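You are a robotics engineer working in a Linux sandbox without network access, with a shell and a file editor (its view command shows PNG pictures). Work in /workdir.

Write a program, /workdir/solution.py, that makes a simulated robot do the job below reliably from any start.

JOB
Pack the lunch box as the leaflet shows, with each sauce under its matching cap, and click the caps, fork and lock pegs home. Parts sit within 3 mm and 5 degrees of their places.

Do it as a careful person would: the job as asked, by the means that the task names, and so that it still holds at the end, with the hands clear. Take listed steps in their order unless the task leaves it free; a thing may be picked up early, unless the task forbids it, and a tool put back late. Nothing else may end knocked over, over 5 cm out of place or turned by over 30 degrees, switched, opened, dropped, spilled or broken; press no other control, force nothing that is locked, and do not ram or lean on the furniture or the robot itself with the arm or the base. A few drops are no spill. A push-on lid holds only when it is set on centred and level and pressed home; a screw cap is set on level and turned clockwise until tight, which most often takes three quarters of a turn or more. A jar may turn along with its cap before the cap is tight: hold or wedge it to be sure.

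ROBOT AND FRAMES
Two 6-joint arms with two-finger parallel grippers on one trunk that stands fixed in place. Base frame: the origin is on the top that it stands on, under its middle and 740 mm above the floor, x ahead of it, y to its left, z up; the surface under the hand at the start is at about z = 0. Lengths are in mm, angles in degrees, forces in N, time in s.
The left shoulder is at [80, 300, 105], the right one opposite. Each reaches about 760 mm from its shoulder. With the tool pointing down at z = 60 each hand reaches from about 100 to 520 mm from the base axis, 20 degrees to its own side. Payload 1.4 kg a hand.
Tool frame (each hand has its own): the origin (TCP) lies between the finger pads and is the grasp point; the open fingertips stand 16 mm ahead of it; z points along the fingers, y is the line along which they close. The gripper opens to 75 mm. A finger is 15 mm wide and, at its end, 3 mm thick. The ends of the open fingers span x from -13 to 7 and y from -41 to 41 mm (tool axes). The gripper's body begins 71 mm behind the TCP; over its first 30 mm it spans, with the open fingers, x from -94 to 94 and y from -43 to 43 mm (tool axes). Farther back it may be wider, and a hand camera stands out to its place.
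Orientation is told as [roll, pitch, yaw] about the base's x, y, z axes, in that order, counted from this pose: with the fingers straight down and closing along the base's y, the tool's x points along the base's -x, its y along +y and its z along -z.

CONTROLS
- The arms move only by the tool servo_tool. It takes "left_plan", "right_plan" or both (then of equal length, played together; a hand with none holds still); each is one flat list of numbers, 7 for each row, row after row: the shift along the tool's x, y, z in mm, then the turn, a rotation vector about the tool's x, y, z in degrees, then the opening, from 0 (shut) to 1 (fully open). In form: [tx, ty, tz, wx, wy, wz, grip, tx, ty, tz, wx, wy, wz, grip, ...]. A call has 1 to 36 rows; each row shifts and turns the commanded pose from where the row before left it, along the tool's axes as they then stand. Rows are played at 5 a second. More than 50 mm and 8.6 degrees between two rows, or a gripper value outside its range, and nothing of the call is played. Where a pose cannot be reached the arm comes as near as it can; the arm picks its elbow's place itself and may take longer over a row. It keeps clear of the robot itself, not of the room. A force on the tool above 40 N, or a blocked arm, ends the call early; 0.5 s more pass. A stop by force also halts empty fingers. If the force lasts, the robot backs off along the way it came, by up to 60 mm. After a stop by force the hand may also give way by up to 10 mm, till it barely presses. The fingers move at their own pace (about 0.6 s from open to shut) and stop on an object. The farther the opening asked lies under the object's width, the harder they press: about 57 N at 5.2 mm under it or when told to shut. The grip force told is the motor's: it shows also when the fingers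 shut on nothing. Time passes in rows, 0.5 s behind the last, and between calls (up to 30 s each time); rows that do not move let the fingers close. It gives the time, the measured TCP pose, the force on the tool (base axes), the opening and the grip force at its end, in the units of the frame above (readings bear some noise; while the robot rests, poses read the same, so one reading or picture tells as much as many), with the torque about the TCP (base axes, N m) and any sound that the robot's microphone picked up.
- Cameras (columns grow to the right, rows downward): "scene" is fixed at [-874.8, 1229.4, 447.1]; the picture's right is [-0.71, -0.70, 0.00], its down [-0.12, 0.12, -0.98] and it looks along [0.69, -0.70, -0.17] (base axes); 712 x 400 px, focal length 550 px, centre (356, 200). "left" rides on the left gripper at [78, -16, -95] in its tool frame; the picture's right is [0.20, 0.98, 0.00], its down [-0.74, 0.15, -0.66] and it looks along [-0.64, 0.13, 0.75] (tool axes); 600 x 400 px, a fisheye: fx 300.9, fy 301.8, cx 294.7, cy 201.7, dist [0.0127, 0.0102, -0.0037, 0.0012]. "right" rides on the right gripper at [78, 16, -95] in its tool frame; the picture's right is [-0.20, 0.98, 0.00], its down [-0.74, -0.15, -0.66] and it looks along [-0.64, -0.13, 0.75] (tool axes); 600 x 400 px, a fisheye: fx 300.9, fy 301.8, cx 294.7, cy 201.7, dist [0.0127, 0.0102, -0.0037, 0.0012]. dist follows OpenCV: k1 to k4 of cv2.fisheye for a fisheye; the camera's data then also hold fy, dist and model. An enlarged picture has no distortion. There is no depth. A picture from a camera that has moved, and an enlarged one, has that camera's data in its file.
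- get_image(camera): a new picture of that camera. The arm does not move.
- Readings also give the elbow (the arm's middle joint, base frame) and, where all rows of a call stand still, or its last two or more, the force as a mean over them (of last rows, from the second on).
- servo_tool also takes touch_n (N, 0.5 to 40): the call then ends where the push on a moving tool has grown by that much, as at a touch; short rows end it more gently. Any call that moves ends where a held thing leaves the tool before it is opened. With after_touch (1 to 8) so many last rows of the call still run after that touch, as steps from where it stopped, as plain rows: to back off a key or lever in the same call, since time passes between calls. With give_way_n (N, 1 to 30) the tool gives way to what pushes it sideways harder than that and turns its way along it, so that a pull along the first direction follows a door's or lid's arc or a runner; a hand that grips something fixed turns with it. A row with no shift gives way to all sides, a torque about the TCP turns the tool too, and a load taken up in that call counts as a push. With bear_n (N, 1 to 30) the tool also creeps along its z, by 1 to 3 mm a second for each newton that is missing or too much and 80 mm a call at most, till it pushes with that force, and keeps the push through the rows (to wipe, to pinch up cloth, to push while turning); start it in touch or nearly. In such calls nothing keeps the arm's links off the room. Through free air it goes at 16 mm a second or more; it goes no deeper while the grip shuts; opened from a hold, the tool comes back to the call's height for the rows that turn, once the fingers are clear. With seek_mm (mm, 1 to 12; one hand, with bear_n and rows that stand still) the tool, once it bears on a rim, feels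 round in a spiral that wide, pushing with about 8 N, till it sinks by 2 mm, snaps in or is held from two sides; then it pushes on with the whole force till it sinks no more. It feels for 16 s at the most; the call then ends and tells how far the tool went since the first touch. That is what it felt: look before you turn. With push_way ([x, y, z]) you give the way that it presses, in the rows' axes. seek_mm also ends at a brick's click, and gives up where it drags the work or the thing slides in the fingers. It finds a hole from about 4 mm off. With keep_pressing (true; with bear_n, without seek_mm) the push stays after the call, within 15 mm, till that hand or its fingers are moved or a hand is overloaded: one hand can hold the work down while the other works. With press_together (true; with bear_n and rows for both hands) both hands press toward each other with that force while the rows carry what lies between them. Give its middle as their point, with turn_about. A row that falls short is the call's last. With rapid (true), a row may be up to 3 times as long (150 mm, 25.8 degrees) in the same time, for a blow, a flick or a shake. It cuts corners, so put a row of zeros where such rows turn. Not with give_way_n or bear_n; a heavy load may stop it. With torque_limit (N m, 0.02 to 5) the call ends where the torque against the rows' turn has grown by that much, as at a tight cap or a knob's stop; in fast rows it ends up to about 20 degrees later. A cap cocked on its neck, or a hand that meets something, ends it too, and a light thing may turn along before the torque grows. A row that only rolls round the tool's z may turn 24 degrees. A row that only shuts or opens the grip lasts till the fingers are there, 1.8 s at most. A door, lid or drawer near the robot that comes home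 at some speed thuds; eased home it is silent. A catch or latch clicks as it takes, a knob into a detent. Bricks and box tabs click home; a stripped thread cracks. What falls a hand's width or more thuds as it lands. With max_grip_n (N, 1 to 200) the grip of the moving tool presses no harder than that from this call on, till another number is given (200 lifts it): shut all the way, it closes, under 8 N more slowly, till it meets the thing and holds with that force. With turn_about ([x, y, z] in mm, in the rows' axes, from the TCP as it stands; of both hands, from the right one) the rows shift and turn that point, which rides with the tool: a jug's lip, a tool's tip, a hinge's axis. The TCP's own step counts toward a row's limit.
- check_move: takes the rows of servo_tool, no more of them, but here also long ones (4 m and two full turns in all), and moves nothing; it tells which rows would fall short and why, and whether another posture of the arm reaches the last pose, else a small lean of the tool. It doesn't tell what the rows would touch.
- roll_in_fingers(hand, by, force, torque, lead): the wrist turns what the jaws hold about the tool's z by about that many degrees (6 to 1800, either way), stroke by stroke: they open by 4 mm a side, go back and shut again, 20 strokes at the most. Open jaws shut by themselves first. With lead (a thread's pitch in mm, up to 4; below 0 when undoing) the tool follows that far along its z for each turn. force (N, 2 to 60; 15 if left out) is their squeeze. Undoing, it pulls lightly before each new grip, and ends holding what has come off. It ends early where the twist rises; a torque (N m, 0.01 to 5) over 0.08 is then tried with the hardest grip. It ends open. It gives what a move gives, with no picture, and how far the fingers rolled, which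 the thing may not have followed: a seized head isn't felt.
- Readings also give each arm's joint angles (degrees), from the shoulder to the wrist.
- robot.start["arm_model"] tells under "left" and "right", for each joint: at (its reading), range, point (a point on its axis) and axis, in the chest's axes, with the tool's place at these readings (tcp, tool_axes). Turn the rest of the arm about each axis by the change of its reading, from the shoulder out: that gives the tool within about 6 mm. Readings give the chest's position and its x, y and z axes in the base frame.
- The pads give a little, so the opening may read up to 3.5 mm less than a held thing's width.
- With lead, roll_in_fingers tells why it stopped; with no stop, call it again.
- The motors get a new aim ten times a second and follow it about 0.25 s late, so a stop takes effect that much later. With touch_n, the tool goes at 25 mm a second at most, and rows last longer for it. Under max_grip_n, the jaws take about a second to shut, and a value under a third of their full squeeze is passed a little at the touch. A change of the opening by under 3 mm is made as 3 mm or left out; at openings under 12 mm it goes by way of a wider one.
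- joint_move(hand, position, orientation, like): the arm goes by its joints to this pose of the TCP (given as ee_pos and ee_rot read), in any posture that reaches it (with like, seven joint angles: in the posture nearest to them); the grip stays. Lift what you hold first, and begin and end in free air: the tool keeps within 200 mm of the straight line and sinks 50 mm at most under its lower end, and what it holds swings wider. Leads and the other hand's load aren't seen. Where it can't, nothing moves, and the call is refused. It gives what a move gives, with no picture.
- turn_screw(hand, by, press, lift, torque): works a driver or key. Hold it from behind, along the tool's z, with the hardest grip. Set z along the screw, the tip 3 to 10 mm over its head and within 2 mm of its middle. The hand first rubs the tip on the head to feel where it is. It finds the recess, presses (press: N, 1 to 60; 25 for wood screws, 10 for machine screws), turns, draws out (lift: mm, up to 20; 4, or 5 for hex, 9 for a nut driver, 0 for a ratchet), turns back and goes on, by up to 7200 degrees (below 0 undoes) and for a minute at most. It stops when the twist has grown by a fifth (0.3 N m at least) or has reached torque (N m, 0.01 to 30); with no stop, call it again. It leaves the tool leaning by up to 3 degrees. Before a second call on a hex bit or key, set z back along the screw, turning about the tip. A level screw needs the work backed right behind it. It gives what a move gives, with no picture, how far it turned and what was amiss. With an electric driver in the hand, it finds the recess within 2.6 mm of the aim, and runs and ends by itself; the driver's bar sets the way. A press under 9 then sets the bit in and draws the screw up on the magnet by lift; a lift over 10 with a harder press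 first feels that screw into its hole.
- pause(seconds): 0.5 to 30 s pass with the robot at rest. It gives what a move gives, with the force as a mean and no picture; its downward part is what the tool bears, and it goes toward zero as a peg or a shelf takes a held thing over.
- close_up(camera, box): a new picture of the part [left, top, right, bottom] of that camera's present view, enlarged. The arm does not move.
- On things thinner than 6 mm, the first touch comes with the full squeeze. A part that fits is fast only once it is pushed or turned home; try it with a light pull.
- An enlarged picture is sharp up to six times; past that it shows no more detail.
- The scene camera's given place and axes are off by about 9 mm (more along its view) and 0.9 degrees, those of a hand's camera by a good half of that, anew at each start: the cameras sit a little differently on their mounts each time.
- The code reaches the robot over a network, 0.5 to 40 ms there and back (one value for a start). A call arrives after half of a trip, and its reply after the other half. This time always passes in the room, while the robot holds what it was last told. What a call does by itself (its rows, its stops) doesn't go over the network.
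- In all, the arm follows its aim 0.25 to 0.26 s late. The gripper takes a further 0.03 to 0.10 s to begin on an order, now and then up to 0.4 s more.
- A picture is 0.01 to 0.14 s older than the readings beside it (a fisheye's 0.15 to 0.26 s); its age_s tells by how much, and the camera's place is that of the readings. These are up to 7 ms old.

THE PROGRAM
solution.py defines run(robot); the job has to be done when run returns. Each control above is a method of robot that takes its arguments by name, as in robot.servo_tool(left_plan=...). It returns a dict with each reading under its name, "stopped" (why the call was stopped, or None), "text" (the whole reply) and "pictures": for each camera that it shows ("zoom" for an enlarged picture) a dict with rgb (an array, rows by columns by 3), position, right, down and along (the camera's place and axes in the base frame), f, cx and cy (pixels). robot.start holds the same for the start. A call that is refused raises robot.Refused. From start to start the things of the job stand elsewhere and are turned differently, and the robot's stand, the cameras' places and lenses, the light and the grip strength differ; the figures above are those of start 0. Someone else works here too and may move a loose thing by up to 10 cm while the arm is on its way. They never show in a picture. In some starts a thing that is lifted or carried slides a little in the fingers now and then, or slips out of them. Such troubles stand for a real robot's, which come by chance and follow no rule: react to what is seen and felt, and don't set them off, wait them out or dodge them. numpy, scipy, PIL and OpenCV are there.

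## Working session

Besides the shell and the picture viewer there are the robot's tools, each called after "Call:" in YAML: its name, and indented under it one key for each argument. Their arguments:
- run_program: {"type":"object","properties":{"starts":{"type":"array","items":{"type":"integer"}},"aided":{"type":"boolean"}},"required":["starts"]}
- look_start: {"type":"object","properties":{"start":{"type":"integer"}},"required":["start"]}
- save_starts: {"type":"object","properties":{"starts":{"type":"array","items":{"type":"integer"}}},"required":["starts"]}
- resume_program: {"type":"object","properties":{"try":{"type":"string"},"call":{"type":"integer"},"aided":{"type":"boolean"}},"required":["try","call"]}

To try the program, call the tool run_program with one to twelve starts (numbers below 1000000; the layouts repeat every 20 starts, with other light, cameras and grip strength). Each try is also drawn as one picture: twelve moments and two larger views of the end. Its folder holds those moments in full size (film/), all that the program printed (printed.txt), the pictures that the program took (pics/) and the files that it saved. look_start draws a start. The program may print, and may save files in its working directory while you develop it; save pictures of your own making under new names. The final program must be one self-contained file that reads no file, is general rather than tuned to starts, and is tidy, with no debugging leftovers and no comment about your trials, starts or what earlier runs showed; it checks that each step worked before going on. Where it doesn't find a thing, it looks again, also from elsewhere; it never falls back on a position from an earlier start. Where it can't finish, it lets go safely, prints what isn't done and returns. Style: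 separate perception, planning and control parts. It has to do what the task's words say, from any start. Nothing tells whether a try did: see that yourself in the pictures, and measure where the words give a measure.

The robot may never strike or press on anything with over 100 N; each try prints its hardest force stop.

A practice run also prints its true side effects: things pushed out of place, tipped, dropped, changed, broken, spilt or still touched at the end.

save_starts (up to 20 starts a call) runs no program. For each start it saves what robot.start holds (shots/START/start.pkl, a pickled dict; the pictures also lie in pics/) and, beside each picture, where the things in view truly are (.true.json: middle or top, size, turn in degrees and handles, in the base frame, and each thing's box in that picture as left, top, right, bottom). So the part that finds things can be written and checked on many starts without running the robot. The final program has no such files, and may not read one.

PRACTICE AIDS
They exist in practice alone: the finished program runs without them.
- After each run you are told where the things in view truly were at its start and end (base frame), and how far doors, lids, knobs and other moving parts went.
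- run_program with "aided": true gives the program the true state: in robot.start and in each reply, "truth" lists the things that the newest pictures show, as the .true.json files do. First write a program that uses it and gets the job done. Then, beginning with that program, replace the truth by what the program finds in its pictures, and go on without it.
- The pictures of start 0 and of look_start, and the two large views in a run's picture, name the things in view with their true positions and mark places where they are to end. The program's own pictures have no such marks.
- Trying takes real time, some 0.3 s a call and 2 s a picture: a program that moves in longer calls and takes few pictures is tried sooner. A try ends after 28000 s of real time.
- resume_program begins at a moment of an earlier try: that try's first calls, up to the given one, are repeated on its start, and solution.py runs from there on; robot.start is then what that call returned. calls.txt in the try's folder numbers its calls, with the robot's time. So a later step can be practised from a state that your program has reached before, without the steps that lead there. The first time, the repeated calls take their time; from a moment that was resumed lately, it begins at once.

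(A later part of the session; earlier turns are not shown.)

```bash
cd /workdir && cat src/f_control.py src/a_geometry.py
```

```text
# ======================================================================================
# Control
# ======================================================================================

FRICTION = np.array([0.21, 0.5, 0.42, 0.22, 0.19, 0.17])  # how far each joint trails its aim, degrees
STIFFNESS = np.array([1.4, 1.4, 1.4, 0.175, 0.175, 0.175])  # N m for each degree beyond that
MOST_ROWS = 36


class Arm:
    """Moves one soft arm to true poses, aiming ahead of its joints' friction and sag."""

    def __init__(self, robot, world, name):
        self.robot, self.world, self.name, self.hand = robot, world, name, world.hands[name]
        self.aim, self.sag = self.hand.joints.angles.copy(), np.zeros(6)
        self.opening, self.squeeze, self.reply, self.clicks = FULL_OPENING, 200.0, robot.start, 0
        self.view_yaws = []

    @property
    def pose(self):
        return self.hand.tool.pose

    @property
    def load(self):
        return [thing for thing in self.world.others() if thing.parent is self.hand.tool]

    def send(self, aims, rest):
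        """Plays one row for each set of joint aims, then rows at rest."""
        if len(aims):
            aims = [*np.linspace(self.aim, aims[0], int(np.abs(aims[0] - self.aim).sum() / 7) + 2)[1:], *aims[1:]]
        frames = [chain(self.hand.side, angles)[0] for angles in [self.aim, *aims]]
        rows = [six_of(inverse(a) @ b) for a, b in zip(frames, frames[1:])] + [np.zeros(6)] * rest
        rows = np.c_[np.array(rows), np.full(len(rows), self.opening / FULL_OPENING)]
        for first in range(0, len(rows), MOST_ROWS):
            plan = {f"{self.name}_plan": rows[first:first + MOST_ROWS].ravel().tolist()}
            try:
                self.reply = self.robot.servo_tool(**plan, max_grip_n=float(self.squeeze))
            except self.robot.Refused as refusal:
                self.aim = self.hand.joints.angles + self.sag
                raise Trouble(f"a move was refused: {refusal}") from None
            for hand in self.world.hands.values():
                hand.read(self.reply)
            self.clicks += any(sound in str(self.reply.get("heard")) for sound in ("click", "snap"))
            if self.reply["stopped"]:
                self.aim = self.hand.joints.angles.copy()
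                for thing in self.load if "left the tool" in self.reply["stopped"] else ():
                    thing.lose()
                raise Trouble(self.reply["stopped"])
            if "out of reach" in self.reply["text"]:
                self.aim = self.hand.joints.angles + self.sag
                raise Trouble(f"the {self.name} arm fell short")
        self.aim = aims[-1] if len(aims) else self.aim

    def follow(self, tools, pace, rest=2, free=True):
        """Takes the tool along these poses at pace mm a row. In free air it learns the arm's sag."""
        now = self.hand.joints.angles
        path = np.r_[now[None], self.hand.angles_for(np.asarray(tools))]
        if np.isnan(path).any():
            raise Trouble(f"the {self.name} arm cannot reach")
        path = path.clip(JOINT_RANGE[:, 0] + 1, JOINT_RANGE[:, 1] - 1)
        places = np.array([chain(self.hand.side, angles)[0][:3, 3] for angles in path])
        turns = np.abs(np.diff(path, axis=0))
        lengths = np.maximum(np.linalg.norm(np.diff(places, axis=0), axis=1) / pace, turns.sum(1) / min(pace / 2, 6))
        lengths = np.r_[0, np.cumsum(lengths + 1e-6)]
        count = int(1.1 * lengths[-1]) + 1 + 2 * (lengths[-1] > 2)
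        speeds = np.minimum(np.minimum(np.arange(count) + 1, count - np.arange(count)), 2.5)
        at = np.cumsum(speeds) / speeds.sum() * lengths[-1]
        path = np.array([np.interp(at, lengths, joint) for joint in path.T]).T
        path = np.where(np.abs(path - now).max(0) < 0.07, now, path)
        drag, aims = np.clip((self.aim - now - self.sag) / FRICTION, -1, 1), []
        for before, angles in zip(np.r_[now[None], path], path):
            drag = np.clip(drag + (angles - before) / 0.1, -1, 1)
            aims.append(angles + self.sag + FRICTION * drag)
        self.send(aims, rest)
        if free:
            self.sag = np.clip(self.sag + 0.7 * np.clip(path[-1] - self.hand.joints.angles, -1.5, 1.5), -5, 5)

    def glide(self, goal, pace=15.0, rest=2, free=True):
        self.follow(straight(self.pose, goal, 8), pace, rest, free)

    def sink(self, goal, free_above=np.inf):
        """Lowers the tool in short moves to goal, or until something stops it. Higher than free_above it meets nothing."""
        height = self.pose[2, 3] - goal[2, 3]
        for rise in np.linspace(height, 0, int(abs(height) / 9) + 2)[1:]:
            self.glide(lifted(goal, rise), 5, 1, free=rise > free_above)
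            if self.pose[2, 3] - goal[2, 3] - rise > 4:
                break

    def settle(self, goal, within=0.6, tries=5, point=PAD):
        """Corrects the tool's pose until a point that it carries is within so many mm of where goal has it."""
        for _ in range(tries):
            miss = six_of(inverse(goal @ point) @ self.pose @ point)
            if np.linalg.norm(miss[:3] * (1, 1, 0.5)) < within and np.abs(miss[3:]).max() < 0.7 * within:
                break
            self.glide(goal, 6.0, 1)

    def holds(self):
        return self.reply[f"{self.name}_finger_force"] > 1.2

    def grip(self, opening, squeeze=None, rest=2):
        self.opening, self.squeeze = min(opening, FULL_OPENING), squeeze or self.squeeze
        self.send([], rest)

    def press(self, force, point=PAD, rows=6):
        """Leans on what the tool touches with this force (base axes), through a point that it carries."""
        now = self.hand.joints.angles
        tool, joints = chain(self.hand.side, now)
        at = (tool @ point)[:3, 3]
        torques = np.array([frame[:3, :3] @ axis @ np.cross((at - frame[:3, 3]) / 1000, force) for frame, axis in joints])
        aim = now + self.sag + torques / STIFFNESS + FRICTION * np.clip(torques / STIFFNESS / FRICTION, -1, 1)
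        rows = max(rows, int(np.abs(aim - self.aim).sum() / 4) + 1)
        self.send(np.linspace(self.aim, aim, rows + 1)[1:], 3)

    def outline(self):
        """Points of the hand and of what it holds, in the tool's axes."""
        return np.concatenate([hand_points(FULL_OPENING)] + [carry(thing.local, thing.shape.corners) for thing in self.load])

    def safe_height(self):
        return max(headroom(self.world.obstacles()), 80) + (0 if self.load else 6)

    def travel(self, goal):
        """Goes to goal over the top of everything. Empty fingers open."""
        if not self.load:
            self.opening = FULL_OPENING
        self.follow(plan_travel(self.hand, goal, self.safe_height(), self.outline()), 30.0, 3)

    def park(self):
        self.travel(flat_pose(240, 310 * self.hand.side, 155) @ DOWN)

    def back_off(self):
        """Lifts the hand straight up, over everything if it can. Empty fingers then open."""
        rise = max(self.safe_height() - extent(self.outline(), self.pose)[0], 23)
        while rise > 23 and reach_margin(self.hand, lifted(self.pose, rise)) < 1:
            rise -= 5
        self.glide(lifted(self.pose, rise - 8), 10, 0, free=False)
        if not self.load:
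            self.opening = FULL_OPENING
        self.glide(lifted(self.pose, 8), 10, 3)

    def recover(self, trouble):
        print(f"Trying again: {trouble}")
        if not self.load and self.holds():
            self.opening = min(self.hand.opening + 8, FULL_OPENING)
        with suppress(Trouble):
            self.send([], 2)
            self.back_off()

    def picture(self):
        return View(self.robot.get_image(camera=self.name)["pictures"][self.name], self.hand.gains)

    def view_of(self, target, distance=230.0, unlike=1):
        """A picture of target, from another side than so many of the last ones."""
        tool, yaw = plan_view(self.hand, np.asarray(target, float), distance, self.view_yaws[:unlike])
        self.view_yaws.insert(0, yaw)
        try:
            self.travel(tool)
        except Trouble as trouble:
            self.recover(trouble)
        return self.picture()
"""Packs the lunch box as its leaflet shows.

Lengths are in mm, angles in degrees and forces in N. A pose is a 4 x 4 matrix.
The file has five parts: geometry and models, perception, planning, control, and the job.
"""
import itertools
from contextlib import suppress
from dataclasses import dataclass, replace
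from functools import lru_cache

import cv2
import numpy as np
from scipy.linalg import block_diag
from scipy.spatial import ConvexHull
from scipy.spatial.transform import Rotation


class Trouble(Exception):
    """Something did not go as planned."""


class Stuck(Exception):
    """The job cannot go on."""


# ======================================================================================
# Geometry
# ======================================================================================


def turn(vector):
    """Rotation matrix of a rotation vector."""
    return cv2.Rodrigues(np.radians(np.asarray(vector, float)))[0]


def turn_of(matrix):
    """Rotation vector of a rotation matrix."""
    return np.degrees(Rotation.from_matrix(matrix).as_rotvec())


def pose(place=(0, 0, 0), axes=np.eye(3)):
    frame = np.eye(4)
    frame[:3, :3], frame[:3, 3] = axes, place
    return frame


def flat_pose(x, y, z, yaw=0.0):
    return pose((x, y, z), turn((0, 0, yaw)))


def pose_of(six):
    return pose(six[:3], turn(six[3:6]))


def six_of(frame):
    return np.r_[frame[:3, 3], turn_of(frame[:3, :3])]


def inverse(frame):
    return pose(-frame[:3, :3].T @ frame[:3, 3], frame[:3, :3].T)


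def carry(frame, points):
    return np.asarray(points, float) @ frame[:3, :3].T + frame[:3, 3]


def lifted(frames, height):
    return pose((0, 0, height)) @ frames


def adjoint(frame):
    """Takes a small shift and turn, given in the axes of frame, to the axes that frame is given in."""
    axes = frame[:3, :3]
    return np.block([[axes, np.radians(np.cross(frame[:3, 3], axes.T).T)], [np.zeros((3, 3)), axes]])


def yaw_of(frame):
    return np.degrees(np.arctan2(frame[1, 0], frame[0, 0]))


def tilt_of(frame):
    return np.degrees(np.arccos(np.clip(frame[2, 2], -1, 1)))


def wrap(angle, period=360.0):
    return (angle + period / 2) % period - period / 2


def apart(one, other, distance, angle):
    """Whether two poses differ by more than this distance or this angle."""
    change = six_of(inverse(one) @ other)
    return np.linalg.norm(change[:3]) > distance or np.linalg.norm(change[3:]) > angle


def ramp(value, low, high):
    return np.clip((value - low) / (high - low), 0, 1)


def grid(middle, radius, step):
    """Places (x, y) within radius of middle."""
    places = np.mgrid[-radius:radius:step, -radius:radius:step].reshape(2, -1).T
    return places[np.linalg.norm(places, axis=1) < radius] + middle[:2]


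def extent(points, frames):
    """The height of the lowest and of the highest of these points, for each pose that carries them."""
    heights = frames[..., 2, :3] @ points.T + frames[..., 2, 3:]
    return heights.min(-1), heights.max(-1)


def outside(shape, frame, places):
    """How far each place (x, y) lies outside the rectangle that a shape takes up on the table."""
    axes = turn((0, 0, yaw_of(frame)))[:2, :2]
    corners, places = carry(frame, shape.corners)[:, :2] @ axes, places @ axes
    return np.linalg.norm(np.maximum(corners.min(0) - places, places - corners.max(0)).clip(0), axis=-1)


def slopes(function, count, step=0.01):
    """Derivatives of a vector function of count numbers, at zero."""
    middle = function(np.zeros(count))
    return np.array([(function(row) - middle) / step for row in np.eye(count) * step]).T


class Solid:
    """A convex body, the hull of the given corners. One without a colour only hides things."""

    def __init__(self, corners, colour=None, flat=False):
        self.corners, self.colour, self.flat = np.asarray(corners, float), colour, flat
        hull = ConvexHull(self.corners)
        self.middle = self.corners[hull.vertices].mean(0)
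        self.radius = np.linalg.norm(self.corners - self.middle, axis=1).max()
        self.faces = hull.equations
        self.planes = np.unique(hull.equations.round(5), axis=0)
        face, side = np.nonzero(np.arange(len(hull.simplices))[:, None] < hull.neighbors)
        self.between = np.c_[face, hull.neighbors[face, side]]
        self.edges = np.c_[hull.simplices[face, (side + 1) % 3], hull.simplices[face, (side + 2) % 3]]

    def moved(self, frame):
        return Solid(carry(frame, self.corners), self.colour, self.flat)

    def outline(self, eye, spacing):
        """Points on the outline seen from eye, spacing radians apart, and the outward way at each."""
        front = self.faces[:, :3] @ eye + self.faces[:, 3] > 0
        edges = self.edges[front[self.between[:, 0]] != front[self.between[:, 1]]]
        if not len(edges):
            return np.zeros((0, 3)), np.zeros((0, 3))
        a, b = self.corners[edges[:, 0]] - eye, self.corners[edges[:, 1]] - eye
        out = np.cross(a, b)
        span = np.linalg.norm(out, axis=1)
        out *= (-np.sign(out @ (self.middle - eye)) / (span + 1e-9))[:, None]
        span = np.arctan2(span, (a * b).sum(1))
        ends = np.cumsum(span)
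        at = np.arange(spacing / 2, ends[-1], spacing)
        edge = np.searchsorted(ends, at)
        share = ((ends[edge] - at) / span[edge])[:, None]
        return eye + a[edge] * share + b[edge] * (1 - share), out[edge]

    def entry(self, eye, points):
        """How far toward each point (1 at the point) a ray from eye enters; inf where it misses."""
        rays, centre = points - eye, self.middle - eye
        near_by = (rays @ centre) ** 2 >= (centre @ centre - self.radius ** 2) * (rays ** 2).sum(1)
        result = np.full(len(points), np.inf)
        if near_by.any():
            above = self.planes[:, :3] @ eye + self.planes[:, 3]
            rate = rays[near_by] @ self.planes[:, :3].T
            cross = -above / np.where(np.abs(rate) < 1e-9, 1e-9, rate)
            near = np.where(rate < 0, cross, 0).max(1).clip(0)
            far = np.where(rate >= 0, cross, np.inf).min(1)
            result[near_by] = np.where(near < far, near, np.inf)
        return result

    def distance(self, points):
        """How far each point lies outside the farthest face; below zero inside."""
        return (points @ self.planes[:, :3].T + self.planes[:, 3]).max(1)


def level(ring, z):
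    return np.c_[ring, np.full(len(ring), z)]


def rounded(x0, x1, y0, y1, radius):
    angles = np.linspace(0, np.pi / 2, 5)
    centres = [(x1 - radius, y1 - radius), (x0 + radius, y1 - radius),
               (x0 + radius, y0 + radius), (x1 - radius, y0 + radius)]
    return np.concatenate([centre + radius * np.c_[np.cos(angles + i * np.pi / 2), np.sin(angles + i * np.pi / 2)]
                           for i, centre in enumerate(centres)])


def block(x0, x1, y0, y1, z0, z1, colour=None, radius=0.0, bevel=0.0, flat=False):
    """An upright block with rounded corners and bevelled top and bottom edges."""
    (x0, x1), (y0, y1) = sorted((x0, x1)), sorted((y0, y1))
    rings = [level(rounded(x0 + cut, x1 - cut, y0 + cut, y1 - cut, max(radius - cut, 0)), z)
             for cut, z in ((bevel, z0), (0, z0 + bevel), (0, z1 - bevel), (bevel, z1))]
    return Solid(np.concatenate(rings), colour, flat)


def lathe(profile, colour=None, x=0.0, y=0.0, flat=False):
    """An upright round body from pairs of radius and height."""
    angles = np.arange(28) * 2 * np.pi / 28
    ring = np.c_[np.cos(angles), np.sin(angles)]
    return Solid(np.concatenate([level((x, y) + radius * ring, z) for radius, z in profile]), colour, flat)


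def disc(radius, z, colour, x=0.0, y=0.0):
    """A round patch on a level face."""
    return lathe([(radius, z - 0.05), (radius, z)], colour, x, y, flat=True)
```

```bash
cd /workdir && cat src/d_estimate.py; cat dev/record.py dev/x_slip.py dev/res.sh dev/sc.py dev/v.py
```

```text
# ======================================================================================
# Perception: where the arms and the things are
# ======================================================================================

# Doubts are standard deviations of a shift (x, y, z) and a turn (about x, y, z).
SLACK = np.array([0.5, 0.5, 0.5, 0.12, 0.12, 0.12])
PICTURE_DOUBT = np.array([0.1, 0.1, 0.1, 0.08, 0.08, 0.05])
BASE_BACKLASH = 0.12


class Belief:
    """A Kalman filter over the errors of all poses, the arms' own included."""

    def __init__(self):
        self.nodes, self.spread = [], np.zeros((0, 0))

    def enrol(self, node):
        self.nodes.append(node)
        self.spread = np.pad(self.spread, (0, 6))
        return slice(len(self.spread) - 6, len(self.spread))

    def between(self, camera, node):
        """How the errors move node as the camera sees it, and the covariance of that."""
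        frame = node.pose
        rates = node.rates(frame) - camera.rates(frame)
        return rates, rates @ self.spread @ rates.T + np.diag((node.vagueness * PICTURE_DOUBT) ** 2)

    def learn(self, camera, node, found):
        """Takes in a match of node, whatever prior it was made with."""
        inv = np.linalg.inv
        rates, prior = self.between(camera, node)
        after = inv(inv(found.spread) - inv(found.prior) + inv(prior))
        gain = self.spread @ rates.T @ inv(prior)
        change = after @ inv(found.spread) @ found.change
        goal = inverse(camera.pose) @ node.pose @ pose_of(rates @ gain @ change)
        for _ in range(3):
            for each in self.nodes:
                each.correct(gain[each.slot] @ change)
            change = six_of(inverse(node.pose) @ camera.pose @ goal)
        self.spread -= gain @ (prior - after) @ gain.T
        self.spread = (self.spread + self.spread.T) / 2


class Node:
    """An uncertain pose relative to a parent that carries it along, or to the base frame."""
    vagueness = 1.0

    def __init__(self, belief, parent, local, doubt):
        self.belief, self.slot = belief, belief.enrol(self)
        self.reset(parent, local, doubt)

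    @property
    def pose(self):
        return self.parent.pose @ self.local if self.parent else self.local

    def own_rates(self, frame):
        return adjoint(inverse(frame) @ self.pose)

    def rates(self, frame):
        """How each error of the belief moves this node, in the axes of frame."""
        rates = self.parent.rates(frame) if self.parent else np.zeros((6, len(self.belief.spread)))
        rates[:, self.slot] = self.own_rates(frame)
        return rates

    def correct(self, change):
        self.local = self.local @ pose_of(change)

    def reset(self, parent, local, doubt):
        self.parent, self.local = parent, local
        self.fade(0, doubt)

    def fade(self, share, doubt):
        """Keeps only a share of what was known of this error; the rest is new, with this doubt."""
        self.belief.spread[self.slot] *= share
        self.belief.spread[:, self.slot] *= share
        self.loosen(np.sqrt(1 - share ** 2) * np.array(doubt))

    def loosen(self, doubt, frame=None):
        """Adds doubt, given in the node's own axes or in those of frame."""
        spread = np.diag(doubt) if frame is None else adjoint(inverse(self.pose) @ frame) * doubt
        self.belief.spread[self.slot, self.slot] += spread @ spread.T

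    def attach(self, parent):
        """Hands the node to another parent, where it is."""
        frame, change = self.pose, np.eye(len(self.belief.spread))
        change[self.slot] = self.rates(frame) - (parent.rates(frame) if parent else 0)
        self.belief.spread = change @ self.belief.spread @ change.T
        self.parent, self.local = parent, inverse(parent.pose) @ frame if parent else frame


class Joints(Node):
    """An arm's joints; their errors are the offsets of their readings."""

    def __init__(self, belief, foot, side, angles):
        super().__init__(belief, foot, np.eye(4), (0.7, 1, 1, 3, 3, 4))
        self.side, self.angles, self.offsets, self.stand = side, angles, np.zeros(6), inverse(foot.local)
        self.correct(0)

    def own_rates(self, frame):
        root = inverse(frame) @ self.parent.pose @ self.stand
        return np.array([adjoint(root @ joint)[:, 3:] @ axis for joint, axis in self.axes]).T

    def correct(self, change):
        self.offsets = self.offsets + change
        tool, self.axes = chain(self.side, self.angles + self.offsets)
        self.local = self.stand @ tool


def angles_read(reply, name):
    axes = Rotation.from_euler("xyz", reply[f"{name}_ee_rot"], degrees=True).as_matrix()
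    return joints_for(SIDES[name], pose(reply[f"{name}_ee_pos"], axes) @ DOWN)


class Hand:
    """Where an arm's tool and camera truly are, as far as readings and pictures tell."""

    def __init__(self, belief, name, start):
        self.name, self.side = name, SIDES[name]
        foot = Node(belief, None, pose(shoulder(self.side) * (1, 1, 0)), (10, 7, 6, 0.5, 1, 0.1))
        self.joints = Joints(belief, foot, self.side, angles_read(start, name))
        self.flange = Node(belief, self.joints, np.eye(4), (0.3, 0.3, 2.5, 0.1, 0.1, 0.1))
        self.tool = Node(belief, self.flange, np.eye(4), SLACK)
        self.camera = Node(belief, self.tool, camera_mount(self.side), (3.5, 3.5, 6.5, 0.3, 0.3, 0.3))
        self.gains = colour_gains(start["pictures"][name])
        self.read(start)

    def read(self, reply):
        angles = angles_read(reply, self.name)
        angles[0] += np.clip(self.joints.angles[0] - angles[0], -BASE_BACKLASH, BASE_BACKLASH)
        share = np.exp(-np.linalg.norm(angles - self.joints.angles) / 40)
        self.joints.angles, self.opening = angles, reply[f"{self.name}_width"]
        self.joints.correct(0)
        self.tool.local = pose_of(share * six_of(self.tool.local))
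        self.tool.fade(share, SLACK)

    @property
    def shape(self):
        return hand_shape(round(max(self.opening, 0) * 5) / 5)

    @property
    def root(self):
        """The base frame, as this arm's foot has it."""
        return self.joints.parent.pose @ self.joints.stand

    def angles_for(self, tools):
        """The readings at which the tool truly has these poses."""
        flanges = inverse(self.root) @ tools @ inverse(self.flange.local @ self.tool.local)
        return joints_for(self.side, flanges) - self.joints.offsets

    def tool_at(self, angles):
        return self.root @ chain(self.side, angles + self.joints.offsets)[0] @ self.flange.local @ self.tool.local


class Thing(Node):
    """A thing of the job. It counts as found for as long as pictures bear out its pose."""

    def __init__(self, belief, kind):
        super().__init__(belief, None, np.eye(4), np.zeros(6))
        self.kind, self.name, self.vagueness = kind, kind.name, kind.vagueness
        self.found = self.handled = False

    @property
    def held(self):
        return self.parent is not None and not isinstance(self.parent, Thing)

    @property
    def shape(self):
        return self.held and self.kind.in_hand or self.kind.shape_at(self.pose)

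    @property
    def middle(self):
        return carry(self.pose, (0, 0, self.kind.shape.height / 2))

    def lose(self):
        self.attach(None)
        self.found = False

    def reframe(self, vector):
        """Turns the axes of a thing about its middle. It looks the same that way, and carries nothing."""
        half, change = self.kind.shape.height / 2, np.eye(len(self.belief.spread))
        other = pose((0, 0, half), turn(vector)) @ pose((0, 0, -half))
        change[self.slot, self.slot] = adjoint(inverse(other))
        self.belief.spread = change @ self.belief.spread @ change.T
        self.local = self.local @ other


class World:
    """The hands and the things, kept up to date from pictures."""

    def __init__(self, start):
        self.belief = Belief()
        self.hands = {name: Hand(self.belief, name, start) for name in SIDES}
        self.things, self.holders = [], []

    def add(self, kind):
        self.things.append(Thing(self.belief, kind))
        return self.things[-1]

    def others(self, *left_out):
        return [thing for thing in self.things if thing.found and thing not in left_out]

    def obstacles(self, *left_out):
        """What takes up room, as (shape, pose)."""
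        return [(thing.shape, thing.pose) for thing in self.others(*left_out) if not thing.held] + self.holders

    def floor(self, places):
        """The height of what lies under each place: a tray, the box's floor or the table."""
        height = np.zeros(len(places))
        for vessel in self.others():
            if vessel.kind in (TRAY, BOX):
                inside = vessel.shape.looks[0].distance(carry(inverse(vessel.pose), level(places[:, :2], 7))) < 0
                height[inside] = 4
        return height

    def hand_shapes(self, camera):
        return [(hand.shape, inverse(camera.pose) @ hand.tool.pose) for hand in self.hands.values()]

    def thing_shapes(self, camera, left_out):
        return [(thing.shape, inverse(camera.pose) @ thing.pose) for thing in self.others(left_out)]

    def shot(self, hand, view, thing):
        return Shot(view, hand.camera.pose, self.hand_shapes(hand.camera), self.thing_shapes(hand.camera, thing))

    def sight(self, hand, view, thing):
        others = self.hand_shapes(hand.camera) + self.thing_shapes(hand.camera, thing)
        prior = self.belief.between(hand.camera, thing)[1]
        return match(view, thing.shape, inverse(hand.camera.pose) @ thing.pose, prior, others, shade=thing.found)

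    def see_fingers(self, hand, view):
        """Learns how the camera sits on the hand from the outline of the fingers."""
        prior = self.belief.between(hand.camera, hand.tool)[1]
        found = match(view, hand.shape, inverse(hand.camera.local), prior)
        if found.support > 0.5:
            self.belief.learn(hand.camera, hand.tool, found)

    def see(self, hand, view, thing, shaken=None, repeated=False):
        """Updates a thing that is about where it is expected, or, if that fits better, off by the doubt shaken.

        A repeated view of the same kind tells nothing new unless the thing has moved.
        """
        before = self.belief.spread.copy()
        found = self.sight(hand, view, thing)
        if shaken is not None:
            thing.loosen(*shaken)
            again = self.sight(hand, view, thing)
            if again.beats(found):
                found, repeated = again, False
            else:
                self.belief.spread = before
        if found.good() and not repeated:
            self.belief.learn(hand.camera, thing, found)
        return found

    def search(self, hand, view, thing, middle, radius, lowest=0):
        """Looks for an upright thing within radius of middle: on the table, or on a tray if lowest is above it."""
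        known = thing.parent, thing.local, thing.found, self.belief.spread.copy()
        step = np.clip(thing.shape.radius / 16, 2.5, 10)
        places = grid(middle, radius, step)
        before, thing.found = thing.pose, False
        places = level(places, self.floor(places))
        places = places[places[:, 2] >= lowest] + (0, 0, 0.75 * thing.kind.rest)
        rise, tilt, turns = 0.2 + 0.4 * thing.kind.rest, 12 / thing.shape.radius, bool(thing.kind.period)
        tried = []
        for _, frame in likely_poses(self.shot(hand, view, thing), thing.kind, places, step):
            turned = yaw_of(before) - yaw_of(frame)
            frame = frame @ flat_pose(0, 0, 0, turned - wrap(turned, thing.kind.period) if turns else turned)
            thing.reset(None, frame, (step, step, rise, tilt, tilt, 6 * turns))
            found = self.sight(hand, view, thing)
            if found.sure() and found.weakest > 0.55 and found.length > 2 * thing.shape.radius:
                tried.append((found, frame))
        thing.parent, thing.local, thing.found, self.belief.spread = known
        if tried:
            found, frame = max(tried, key=lambda entry: entry[0].support + entry[0].weakest - 0.008 * entry[0].surprise)
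            thing.reset(None, frame, (200, 200, rise, tilt, tilt, 60 * turns))
            self.belief.learn(hand.camera, thing, found)
            thing.found = True
        return bool(tried)

    def locate(self, thing, shots, middle, radius, ruled_out=()):
        """The best fit to these pictures of a thing that may lie anyhow, on anything, or None."""
        kind, step = thing.kind, np.clip(thing.kind.shape.radius / 9, 3, 6)
        places = grid(middle, radius, step)
        top = np.zeros(len(places))
        for shape, frame in self.obstacles(thing):
            near = outside(shape, frame, places) < kind.shape.radius
            top[near] = np.maximum(top[near], extent(shape.corners, frame)[1])
        places = np.concatenate([level(places[top >= height - 12], height) for height in (2, 18, 36, 54, 72)])
        guessed = [(*guess, shots[first:] + shots[:first]) for roll, pitch in kind.lies for first, shot in enumerate(shots[:2])
                   for guess in likely_poses(shot, kind, places, step, turn((0, pitch, 0)) @ turn((roll, 0, 0)), 3)]
        taken = [other.middle for other in [*self.others(thing), *ruled_out] if other.kind is kind]
        fits, favour = [], 4 * kind.shape.radius ** 0.5 * len(shots)  # for lying square, and again for lying on the floor
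        for _, frame, in_turn in sorted(guessed, key=lambda guess: -guess[0])[:8 + 4 * len(shots)]:
            fits.append(Fit(kind, frame, (4, 4, 9, 12, 12, 8), in_turn))
            if np.abs(frame[2, :3]).max() > 0.99:
                fits.append(Fit(kind, frame, (4, 4, 9, 1, 1, 8), in_turn, favour))
        fits = [fit for fit in fits if fit.sightings and all(np.linalg.norm(fit.middle - place) > 15 for place in taken)]
        for fit in sorted(fits, key=lambda fit: -fit.merit)[:3]:
            gap = extent(kind.shape.corners, fit.frame)[0] - self.floor(fit.middle[None])[0]
            if abs(gap) < 10:
                square = np.abs(fit.frame[2, :3]).max() > 0.997
                doubt = (3, 3, 0.4, 1, 1, 3) if square else (3, 3, 1.5, 4, 4, 3)
                fits.append(Fit(kind, lifted(fit.frame, -gap), doubt, fit.shots, favour * (2 if square else 0.5)))
        return max(fits, key=lambda fit: (len(fit.sightings) > 0, fit.merit), default=None)

    def adopt(self, hand, thing, fit):
        """Takes a fit to the hand's last pictures for the thing's pose."""
        kind, before = thing.kind, thing.pose
        thing.reset(hand.camera, inverse(hand.camera.pose) @ fit.frame, np.zeros(6))
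        self.belief.spread[thing.slot, thing.slot] = fit.spread
        thing.attach(None)
        thing.found, on_edge = True, tilt_of(fit.frame) > 60
        if kind.hollow and (fit.frame[:3, 2] @ before[:3, 2] < 0 if on_edge else fit.shows_rim()):
            thing.reframe((180, 0, 0))
        if not kind.period:  # a round thing gets a level y axis
            thing.reframe((0, 0, np.degrees(np.arctan2(thing.pose[2, 1], thing.pose[2, 0]))))
        if kind is WRAP:  # it is nearly round, and rolls back onto its flat side once it is turned a little
            roll = np.degrees(np.arctan2(thing.pose[2, 1], thing.pose[2, 2]))
            thing.reframe((np.clip(roll, -20, 20) - roll, 0, 0))

    def read_marks(self, hand, view, box):
        """The colours that mark the three rings, or None. Turns the box's frame so that they lie at -y."""
        camera = inverse(box.pose) @ hand.camera.pose
        hidden = view.covered(self.hand_shapes(hand.camera))
        for way in BOTH:
            spots = level(way * np.array(POT_RINGS), 4.5)
            pixels = view.pixels(carry(inverse(camera), spots))
            blocked = np.min([solid.entry(camera[:3, 3], spots) for solid in box.shape.bulk], axis=0) < 1
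            if (view.shows(pixels) & ~sample(hidden, pixels) & ~blocked).all():
                rgb = sample(view.rgb, pixels)
                colours = min(itertools.permutations(POTS), key=lambda order: sum(map(unlikeness, rgb, order)))
                if all(unlikeness(pixel, colour) < unlikeness(pixel, "teal") for pixel, colour in zip(rgb, colours)):
                    box.reframe((0, 0, 90 - 90 * way))
                    return colours
        return None


# ---- development recorder ----
import pickle, traceback, time
LOG = []; WALL = {}; T0 = time.time()
class Recorder:
    def __init__(self, robot):
        self._r = robot; self.start = robot.start; self.Refused = robot.Refused; self.n = 0
        self._log('start', {}, robot.start)
    def _log(self, name, kw, r):
        s = dict(r); s['pictures'] = {c: {k: v for k, v in p.items() if k != 'rgb'} for c, p in (r.get('pictures') or {}).items()}
        LOG.append((name, kw, s))
    def __getattr__(self, name):
        def call(**kw):
            t0 = time.time(); r = getattr(self._r, name)(**kw); WALL[name] = WALL.get(name, 0) + time.time() - t0; self._log(name, kw, r); return r
        return call
NOTES = []
def note(*a, **k): NOTES.append((len(LOG) - 1, a, k))
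_sight = World.sight
def sight(self, hand, view, thing):
    m = _sight(self, hand, view, thing); cam = inverse(hand.camera.pose)
    note('sight', thing.kind.name, hand=hand.name, frame=cam @ thing.pose, change=m.change, prior=m.prior, spread=m.spread, support=m.support, length=m.length, surprise=m.surprise,
         found=thing.found, held=thing.held, gains=hand.gains, camera=hand.camera.pose,
         hands=[(h.opening, cam @ h.tool.pose) for h in self.hands.values()], others=[(t.kind.name, cam @ t.pose) for t in self.others(thing)])
    return m
World.sight = sight
_shot = World.shot
def shot(self, hand, view, thing):
    cam = inverse(hand.camera.pose)
    note('shot', thing.kind.name, hand=hand.name, camera=hand.camera.pose, gains=hand.gains,
         hands=[(h.opening, cam @ h.tool.pose) for h in self.hands.values()], others=[(t.kind.name, cam @ t.pose) for t in self.others(thing)])
    return _shot(self, hand, view, thing)
World.shot = shot
_send = Arm.send
def send(self, aims, rest):
    ok = _send(self, aims, rest)
    note('send', self.name, aim=self.aim.copy(), q=self.hand.joints.angles.copy(), sag=self.sag.copy(), pose=self.pose, ok=ok); return ok
Arm.send = send
VERBOSE = globals().get('VERBOSE', 1)
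SEEN = {}
_see = World.see
def see(self, hand, view, thing, *a):
    SEEN[thing.name] = m = _see(self, hand, view, thing, *a); return m
World.see = see
TRACE = []
def say(text, level=1):
    TRACE.append(text)
    if VERBOSE >= level: print(text, end='')
def after(cls, name, text, level=1):
    f = getattr(cls, name)
    def g(self, *a, **k):
        r = f(self, *a, **k)
        say(text(self, r, *a, **k), level)
        return r
    setattr(cls, name, g)
def _n(v, d=1): return '[' + ' '.join(f'{x:.{d}f}' for x in np.ravel(v)) + ']'
def _s(t): m = SEEN.get(t.name); return f'{m.support:.2f}/{m.length:.0f}' if m else '-'
def _at(): return f'@{len(LOG) - 1}'
def _extra(arm): return arm.reply.get('heard') or ''
def _truth(name, place):
    key = {'lock peg': 'peg'}.get(name, name.replace(' cap', ' pot cap'))
    for _, _, r in LOG[::-1][:3]:
        ts = [t for t in r.get('truth') or [] if key in t['name'] and ('cap' in key) == ('cap' in t['name'])]
        if ts:
            t = min(ts, key=lambda t: np.linalg.norm(t['centre'] - place)); return f" true {_n(t['centre'], 0)} {t.get('tilt')}"
    return ''
def _lean(tool): return f"yaw {yaw_of(tool @ DOWN):.0f} lean {np.degrees(np.arcsin(-tool[2, 0])):.0f} roll {np.degrees(np.arcsin(tool[2, 1])):.0f}"
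after(Handler, 'take', lambda s, r, step: f"{step.part.name}{_at()} {s.arm.name} {_s(step.part)} {_lean(s.arm.pose)} w {s.arm.hand.opening} F {s.arm.reply[s.arm.name + '_finger_force']}"
      + (f" -> {_n(step.spot[:3, 3], 0)} tilt {tilt_of(step.spot):.0f} {_lean(step.spot @ step.grasp.holds[0])}" if step.spot is not None else '') + '\n')
after(Handler, 'watch', lambda s, r, step, **k: f"  see{_at()} {_s(step.part)} {_s(s.box)} {_s(step.host)} chg {_n(SEEN[step.part.name].change)} off {_n(step.offset())}\n", 2)
after(Handler, 'lower', lambda s, r, step, rise: f"  down{_at()} {_n(step.offset())} F {s.arm.reply[s.arm.name + '_force']} {_extra(s.arm)}\n" if rise < step.guide else '')
after(Arm, 'press', lambda s, r, force, *a: f"  press{_at()} {-force[2]:.0f} z {s.pose[2, 3]:.1f} F {s.reply[s.name + '_force']} {_extra(s)}\n")
after(Handler, 'inspect', lambda s, r, step: f"  set{_at()} {step.part.name} {r} {_s(step.part)} {_n(step.error())} {'CLICK' * step.clicked}\n")
after(Handler, 'drag', lambda s, r, *a: f"drag {s.arm.name} -> {_n(s.box.pose[:2, 3])} {yaw_of(s.box.pose):.0f}\n")
def _located(s, fit, thing, shots, *a):
    note('fit', thing.kind.name, frame=fit and fit.frame)
    return f"  locate{_at()} {len(shots)} " + (f"m {fit.merit:.0f} n {len(fit.sightings)} {_n(carry(fit.frame, (0, 0, thing.kind.shape.height / 2)), 0)} {tilt_of(fit.frame):.0f}\n" if fit else 'none\n')
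after(World, 'locate', _located)
after(Scout, 'find', lambda s, r, thing: f"found {thing.name}{_at()} {_n(thing.middle, 0)} {tilt_of(thing.pose):.0f}{_truth(thing.name, thing.middle)}\n", 0)
after(Packer, 'prepare', lambda s, r: f"missing {[t.name for t in s.world.things if not t.found]} box {_n(s.box.pose[:2, 3])} {yaw_of(s.box.pose):.0f}{_at()}\n", 0)
_recover = Arm.recover
def recover(self, trouble):
    TRACE.append(f'TROUBLE{_at()} {trouble}\n'); print(_at(), end=' '); return _recover(self, trouble)
Arm.recover = recover
RESUME = globals().get('RESUME')
_KINDS = {k.name: k for k in [TRAY, BOX, CLOSED_BOX, ICE_PACK, WRAP, LONG_DIVIDER, SHORT_DIVIDER, *POTS.values(), *CAPS.values(), SHAKER, LID, FORK, PEG]}
class _Save(pickle.Pickler):
    def persistent_id(self, o):
        if isinstance(o, type) and globals().get(o.__name__) is o and o.__module__ == Packer.__module__: return ('class', o.__name__)
        if isinstance(o, Kind): return ('kind', o.name)
        if isinstance(o, Shape): return ('holder', [k.name for k in _KINDS.values() if k.holder is o][0])
        if isinstance(o, Recorder): return ('robot', '')
        if isinstance(o, dict) and 'pictures' in o: return ('reply', '')
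def _load(path, robot):
    class Load(pickle.Unpickler):
        def persistent_load(self, p):
            return {'class': lambda n: globals()[n], 'kind': lambda n: _KINDS[n], 'holder': lambda n: _KINDS[n].holder, 'robot': lambda n: robot, 'reply': lambda n: robot.start}[p[0]](p[1])
    return Load(open(path, 'rb')).load()
_advance = Packer.advance
def advance(self, step):
    say(f'[{self.steps.index(step)}{_at()}] ')
    _Save(open(f'ck{len(LOG) - 1 + globals().get("BASE", 0)}.pkl', 'wb')).dump(self)
    return _advance(self, step)
Packer.advance = advance
def _resume(robot):
    packer = _load(RESUME, robot)
    colours = [c for s in packer.steps for c in POTS if s.kind is POTS[c]]
    for old, new in zip(packer.steps, leaflet_steps(colours)):
        old.__dict__.update({k: v for k, v in new.__dict__.items() if k not in ('part', 'host', 'goal', 'grasp', 'spot', 'clicked', 'misses')})
    try: packer.work()
    except Stuck as e: print('STUCK', e); packer.finish()
_run = run
def run(robot):
    try: (_resume if RESUME else _run)(Recorder(robot))
    except Exception: print(traceback.format_exc()[-500:])
    finally: TRACE.append(f'wall {time.time() - T0:.0f} cpu {time.process_time():.0f} { {k: round(v) for k, v in WALL.items()} }\n'); pickle.dump((LOG, NOTES), open('log.pkl', 'wb')); open('trace.txt', 'w').write(''.join(TRACE))
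np.set_printoptions(suppress=True, linewidth=200)

# ---- experiment: open the fingers at a random moment of the first carry of some steps ----
_dice = np.random.default_rng(SEED); _left = {}
_send2 = Arm.send
def send2(self, aims, rest):
    k = _left.get('step')
    if self.load and k in WHICH and len(aims):
        n = _left.setdefault(k, int(_dice.integers(*SPAN)))
        if 0 <= n < len(aims):
            _left[k] = -1
            if n: _send2(self, aims[:n], 0)
            self.opening = self.hand.opening + 9
            things = self.load
            try: _send2(self, aims[n:n + 1], 1)
            except Trouble: pass
            for t in things: t.lose()
            raise Trouble(f'DROP {things[0].name} at {_n(self.pose[:3, 3], 0)}')
        if n >= 0: _left[k] = n - len(aims)
    return _send2(self, aims, rest)
Arm.send = send2
_carry = Packer.carry_out
def carry2(self, step):
    k = _left['step'] = self.steps.index(step)
    if k > LAST: raise Stuck('end of test')
    t0 = time.time(); _carry(self, step); say(f'OK {step.part.name} {time.time() - t0:.0f}s\n', 0)
Packer.carry_out = carry2
#!/bin/bash
# res.sh RUN CALL "settings" [post]
cd /workdir; d=$(ls -d runs/$1*); ls $d/ck$2.pkl || exit
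printf "VERBOSE=0\nRESUME='/workdir/$d/ck$2.pkl';BASE=$2\n$3\n" > dev/r.py; ./build.sh dev/r.py $4; date
"""sc.py run...: last true pose of each part in the box's frame (dx dy dz yaw tilt)"""
import sys,glob,pickle,numpy as np
SEAT={'ice pack':(0,42,12,0),'wrap':(0,42,36,0),'long div':(0,5,30,0),'short div':(53,-34.5,30,90),'pot':(None,-36,26,None),'cap':(None,-36,46,None),'shaker':(75,-36,29,None),'lid':(0,0,76,0),'fork':(7.7,-42,81,0),'peg':(0,None,71,None)}
def w(a,p): return (a+p/2)%p-p/2
def score(d):
    L,N=pickle.load(open(d+'/log.pkl','rb'));last={};box=None
    for i,(n,k,r) in enumerate(L):
        tr=r.get('truth') or []
        box=([t for t in tr if t['name']=='lunch box'] or [box])[0]
        if not box: continue
        a=np.radians(box['yaw']);Rm=np.array([[np.cos(a),np.sin(a)],[-np.sin(a),np.cos(a)]])
        for t in tr:
            key=[s for s in SEAT if s in t['name']]
            if not key: continue
            p=np.r_[Rm@(np.array(t['centre'][:2])-box['centre'][:2]),t['centre'][2]];key=key[-1];nm=t['name']
            if key=='peg':
                if abs(p[0])>30 or abs(p[1])>110: continue
                nm+='+' if p[1]>0 else '-'
            x,y,z,yaw=SEAT[key]
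            if x is None: x=min((-68,-22,24),key=lambda v:abs(v-p[0]))
            if y is None: y=88*np.sign(p[1])
            last[nm]=(p-(x,y,z),0 if yaw is None else w(t['yaw']-box['yaw']-yaw,360 if key in('lid','fork') else 180),t.get('tilt'),x)
    out=[]
    for nm,(e,yaw,tilt,x) in last.items():
        bad=np.linalg.norm(e)>2.9 or abs(yaw)>4 or (tilt or 0)>4
        s=nm.replace('lunch ','').replace('rolled lettuce ','').replace(' pot cap','C').replace(' pot','').replace(' divider','').replace('mini ','').replace('lock ','').replace('box ','').replace(' pack','')
        out.append(f"{'!!' if bad else ''}{s}({e[0]:.0f},{e[1]:.0f},{e[2]:.0f}|{yaw:.0f},{tilt})")
    return ' '.join(out).replace('-0,','0,').replace('-0|','0|')
if __name__=='__main__':
    for a in sys.argv[1:]:
        for d in sorted(glob.glob(f'/workdir/runs/{a}*')): print(d.split('/')[-1],score(d))
"""v.py run [list | idx... | name substring]: overlays of logged sightings"""
import os,sys
sys.path.insert(0,'/workdir/dev')
from lib import *
KINDS={k.name:k for k in [TRAY,BOX,CLOSED_BOX,ICE_PACK,WRAP,LONG_DIVIDER,SHORT_DIVIDER,*POTS.values(),*CAPS.values(),SHAKER,LID,FORK,PEG]}
class Run:
    def __init__(s,name):
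        s.dir=glob.glob(f'/workdir/runs/{name}*')[0] if '_' not in name else f'/workdir/runs/{name}'
        s.L,s.N=pickle.load(open(s.dir+'/log.pkl','rb'))
        fs=[f for f in sorted(glob.glob(s.dir+'/pics/*.png'),key=lambda f:int(os.path.basename(f).split('_')[0])) if not os.path.basename(f).startswith('000')]
        ids=[i for i,(n,k,r) in enumerate(s.L) if n in('get_image','close_up')]
        s.files=dict(zip(ids,fs[len(fs)-len(ids):]));s.ok=len(ids)==len(fs)
        s.S={}
        for i,a,k in s.N:
            if a[0]=='sight': s.S.setdefault(i,[]).append((a[1],k))
    def view(s,i,gains=None):
        p=dict(list(s.L[i][2]['pictures'].values())[0]);p['rgb']=np.array(Image.open(s.files[i]).convert('RGB'))
        if gains is None: gains=s.S[i][0][1]['gains'] if i in s.S else (1,1,1)
        return View(p,gains)
    def others(s,k): return [(hand_shape(round(max(o,0)*5)/5),T) for o,T in k['hands']]+[(KINDS[n].shape,T) for n,T in k['others']]
    def draw(s,i,scale=1,only=None):
        v=s.view(i);sets=[];best={}
        for n,k in s.S.get(i,[]):
            if only and only not in n: continue
            if n not in best or k['support']>=best[n]['support'] or k['found']: best[n]=k
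        for n,k in best.items():
            c=Contour(v,KINDS[n].shape,k['frame']@pose_of(k['change']),s.others(k))
            if not len(c.points): continue
            o,wt=c.borders(v,3);ok=((abs(o)<2.5*np.hypot(.3,.12*c.scale)[:,None])&(wt>.15)).any(1)
            sets+=[(c.pixels[~ok],(255,0,255)),(c.pixels[ok],(255,255,0))]
        im=overlay(v,sets,scale);cv2.putText(im,str(i),(5,22),0,.7,(255,0,255),2);return im
if __name__=='__main__':
    R=Run(sys.argv[1]);a=sys.argv[2:]
    if not a:
        print(R.ok)
        for i in R.files: print(i,os.path.basename(R.files[i]),' '.join(f"{n}:{k['support']:.2f}" for n,k in R.S.get(i,[]))[:170])
    else:
        sc=1;cols=3
        for x in list(a):
            if x.startswith('s='): sc=float(x[2:]);a.remove(x)
            if x.startswith('c='): cols=int(x[2:]);a.remove(x)
        sheet([R.draw(int(i),sc) for i in a],min(cols,len(a)))
```

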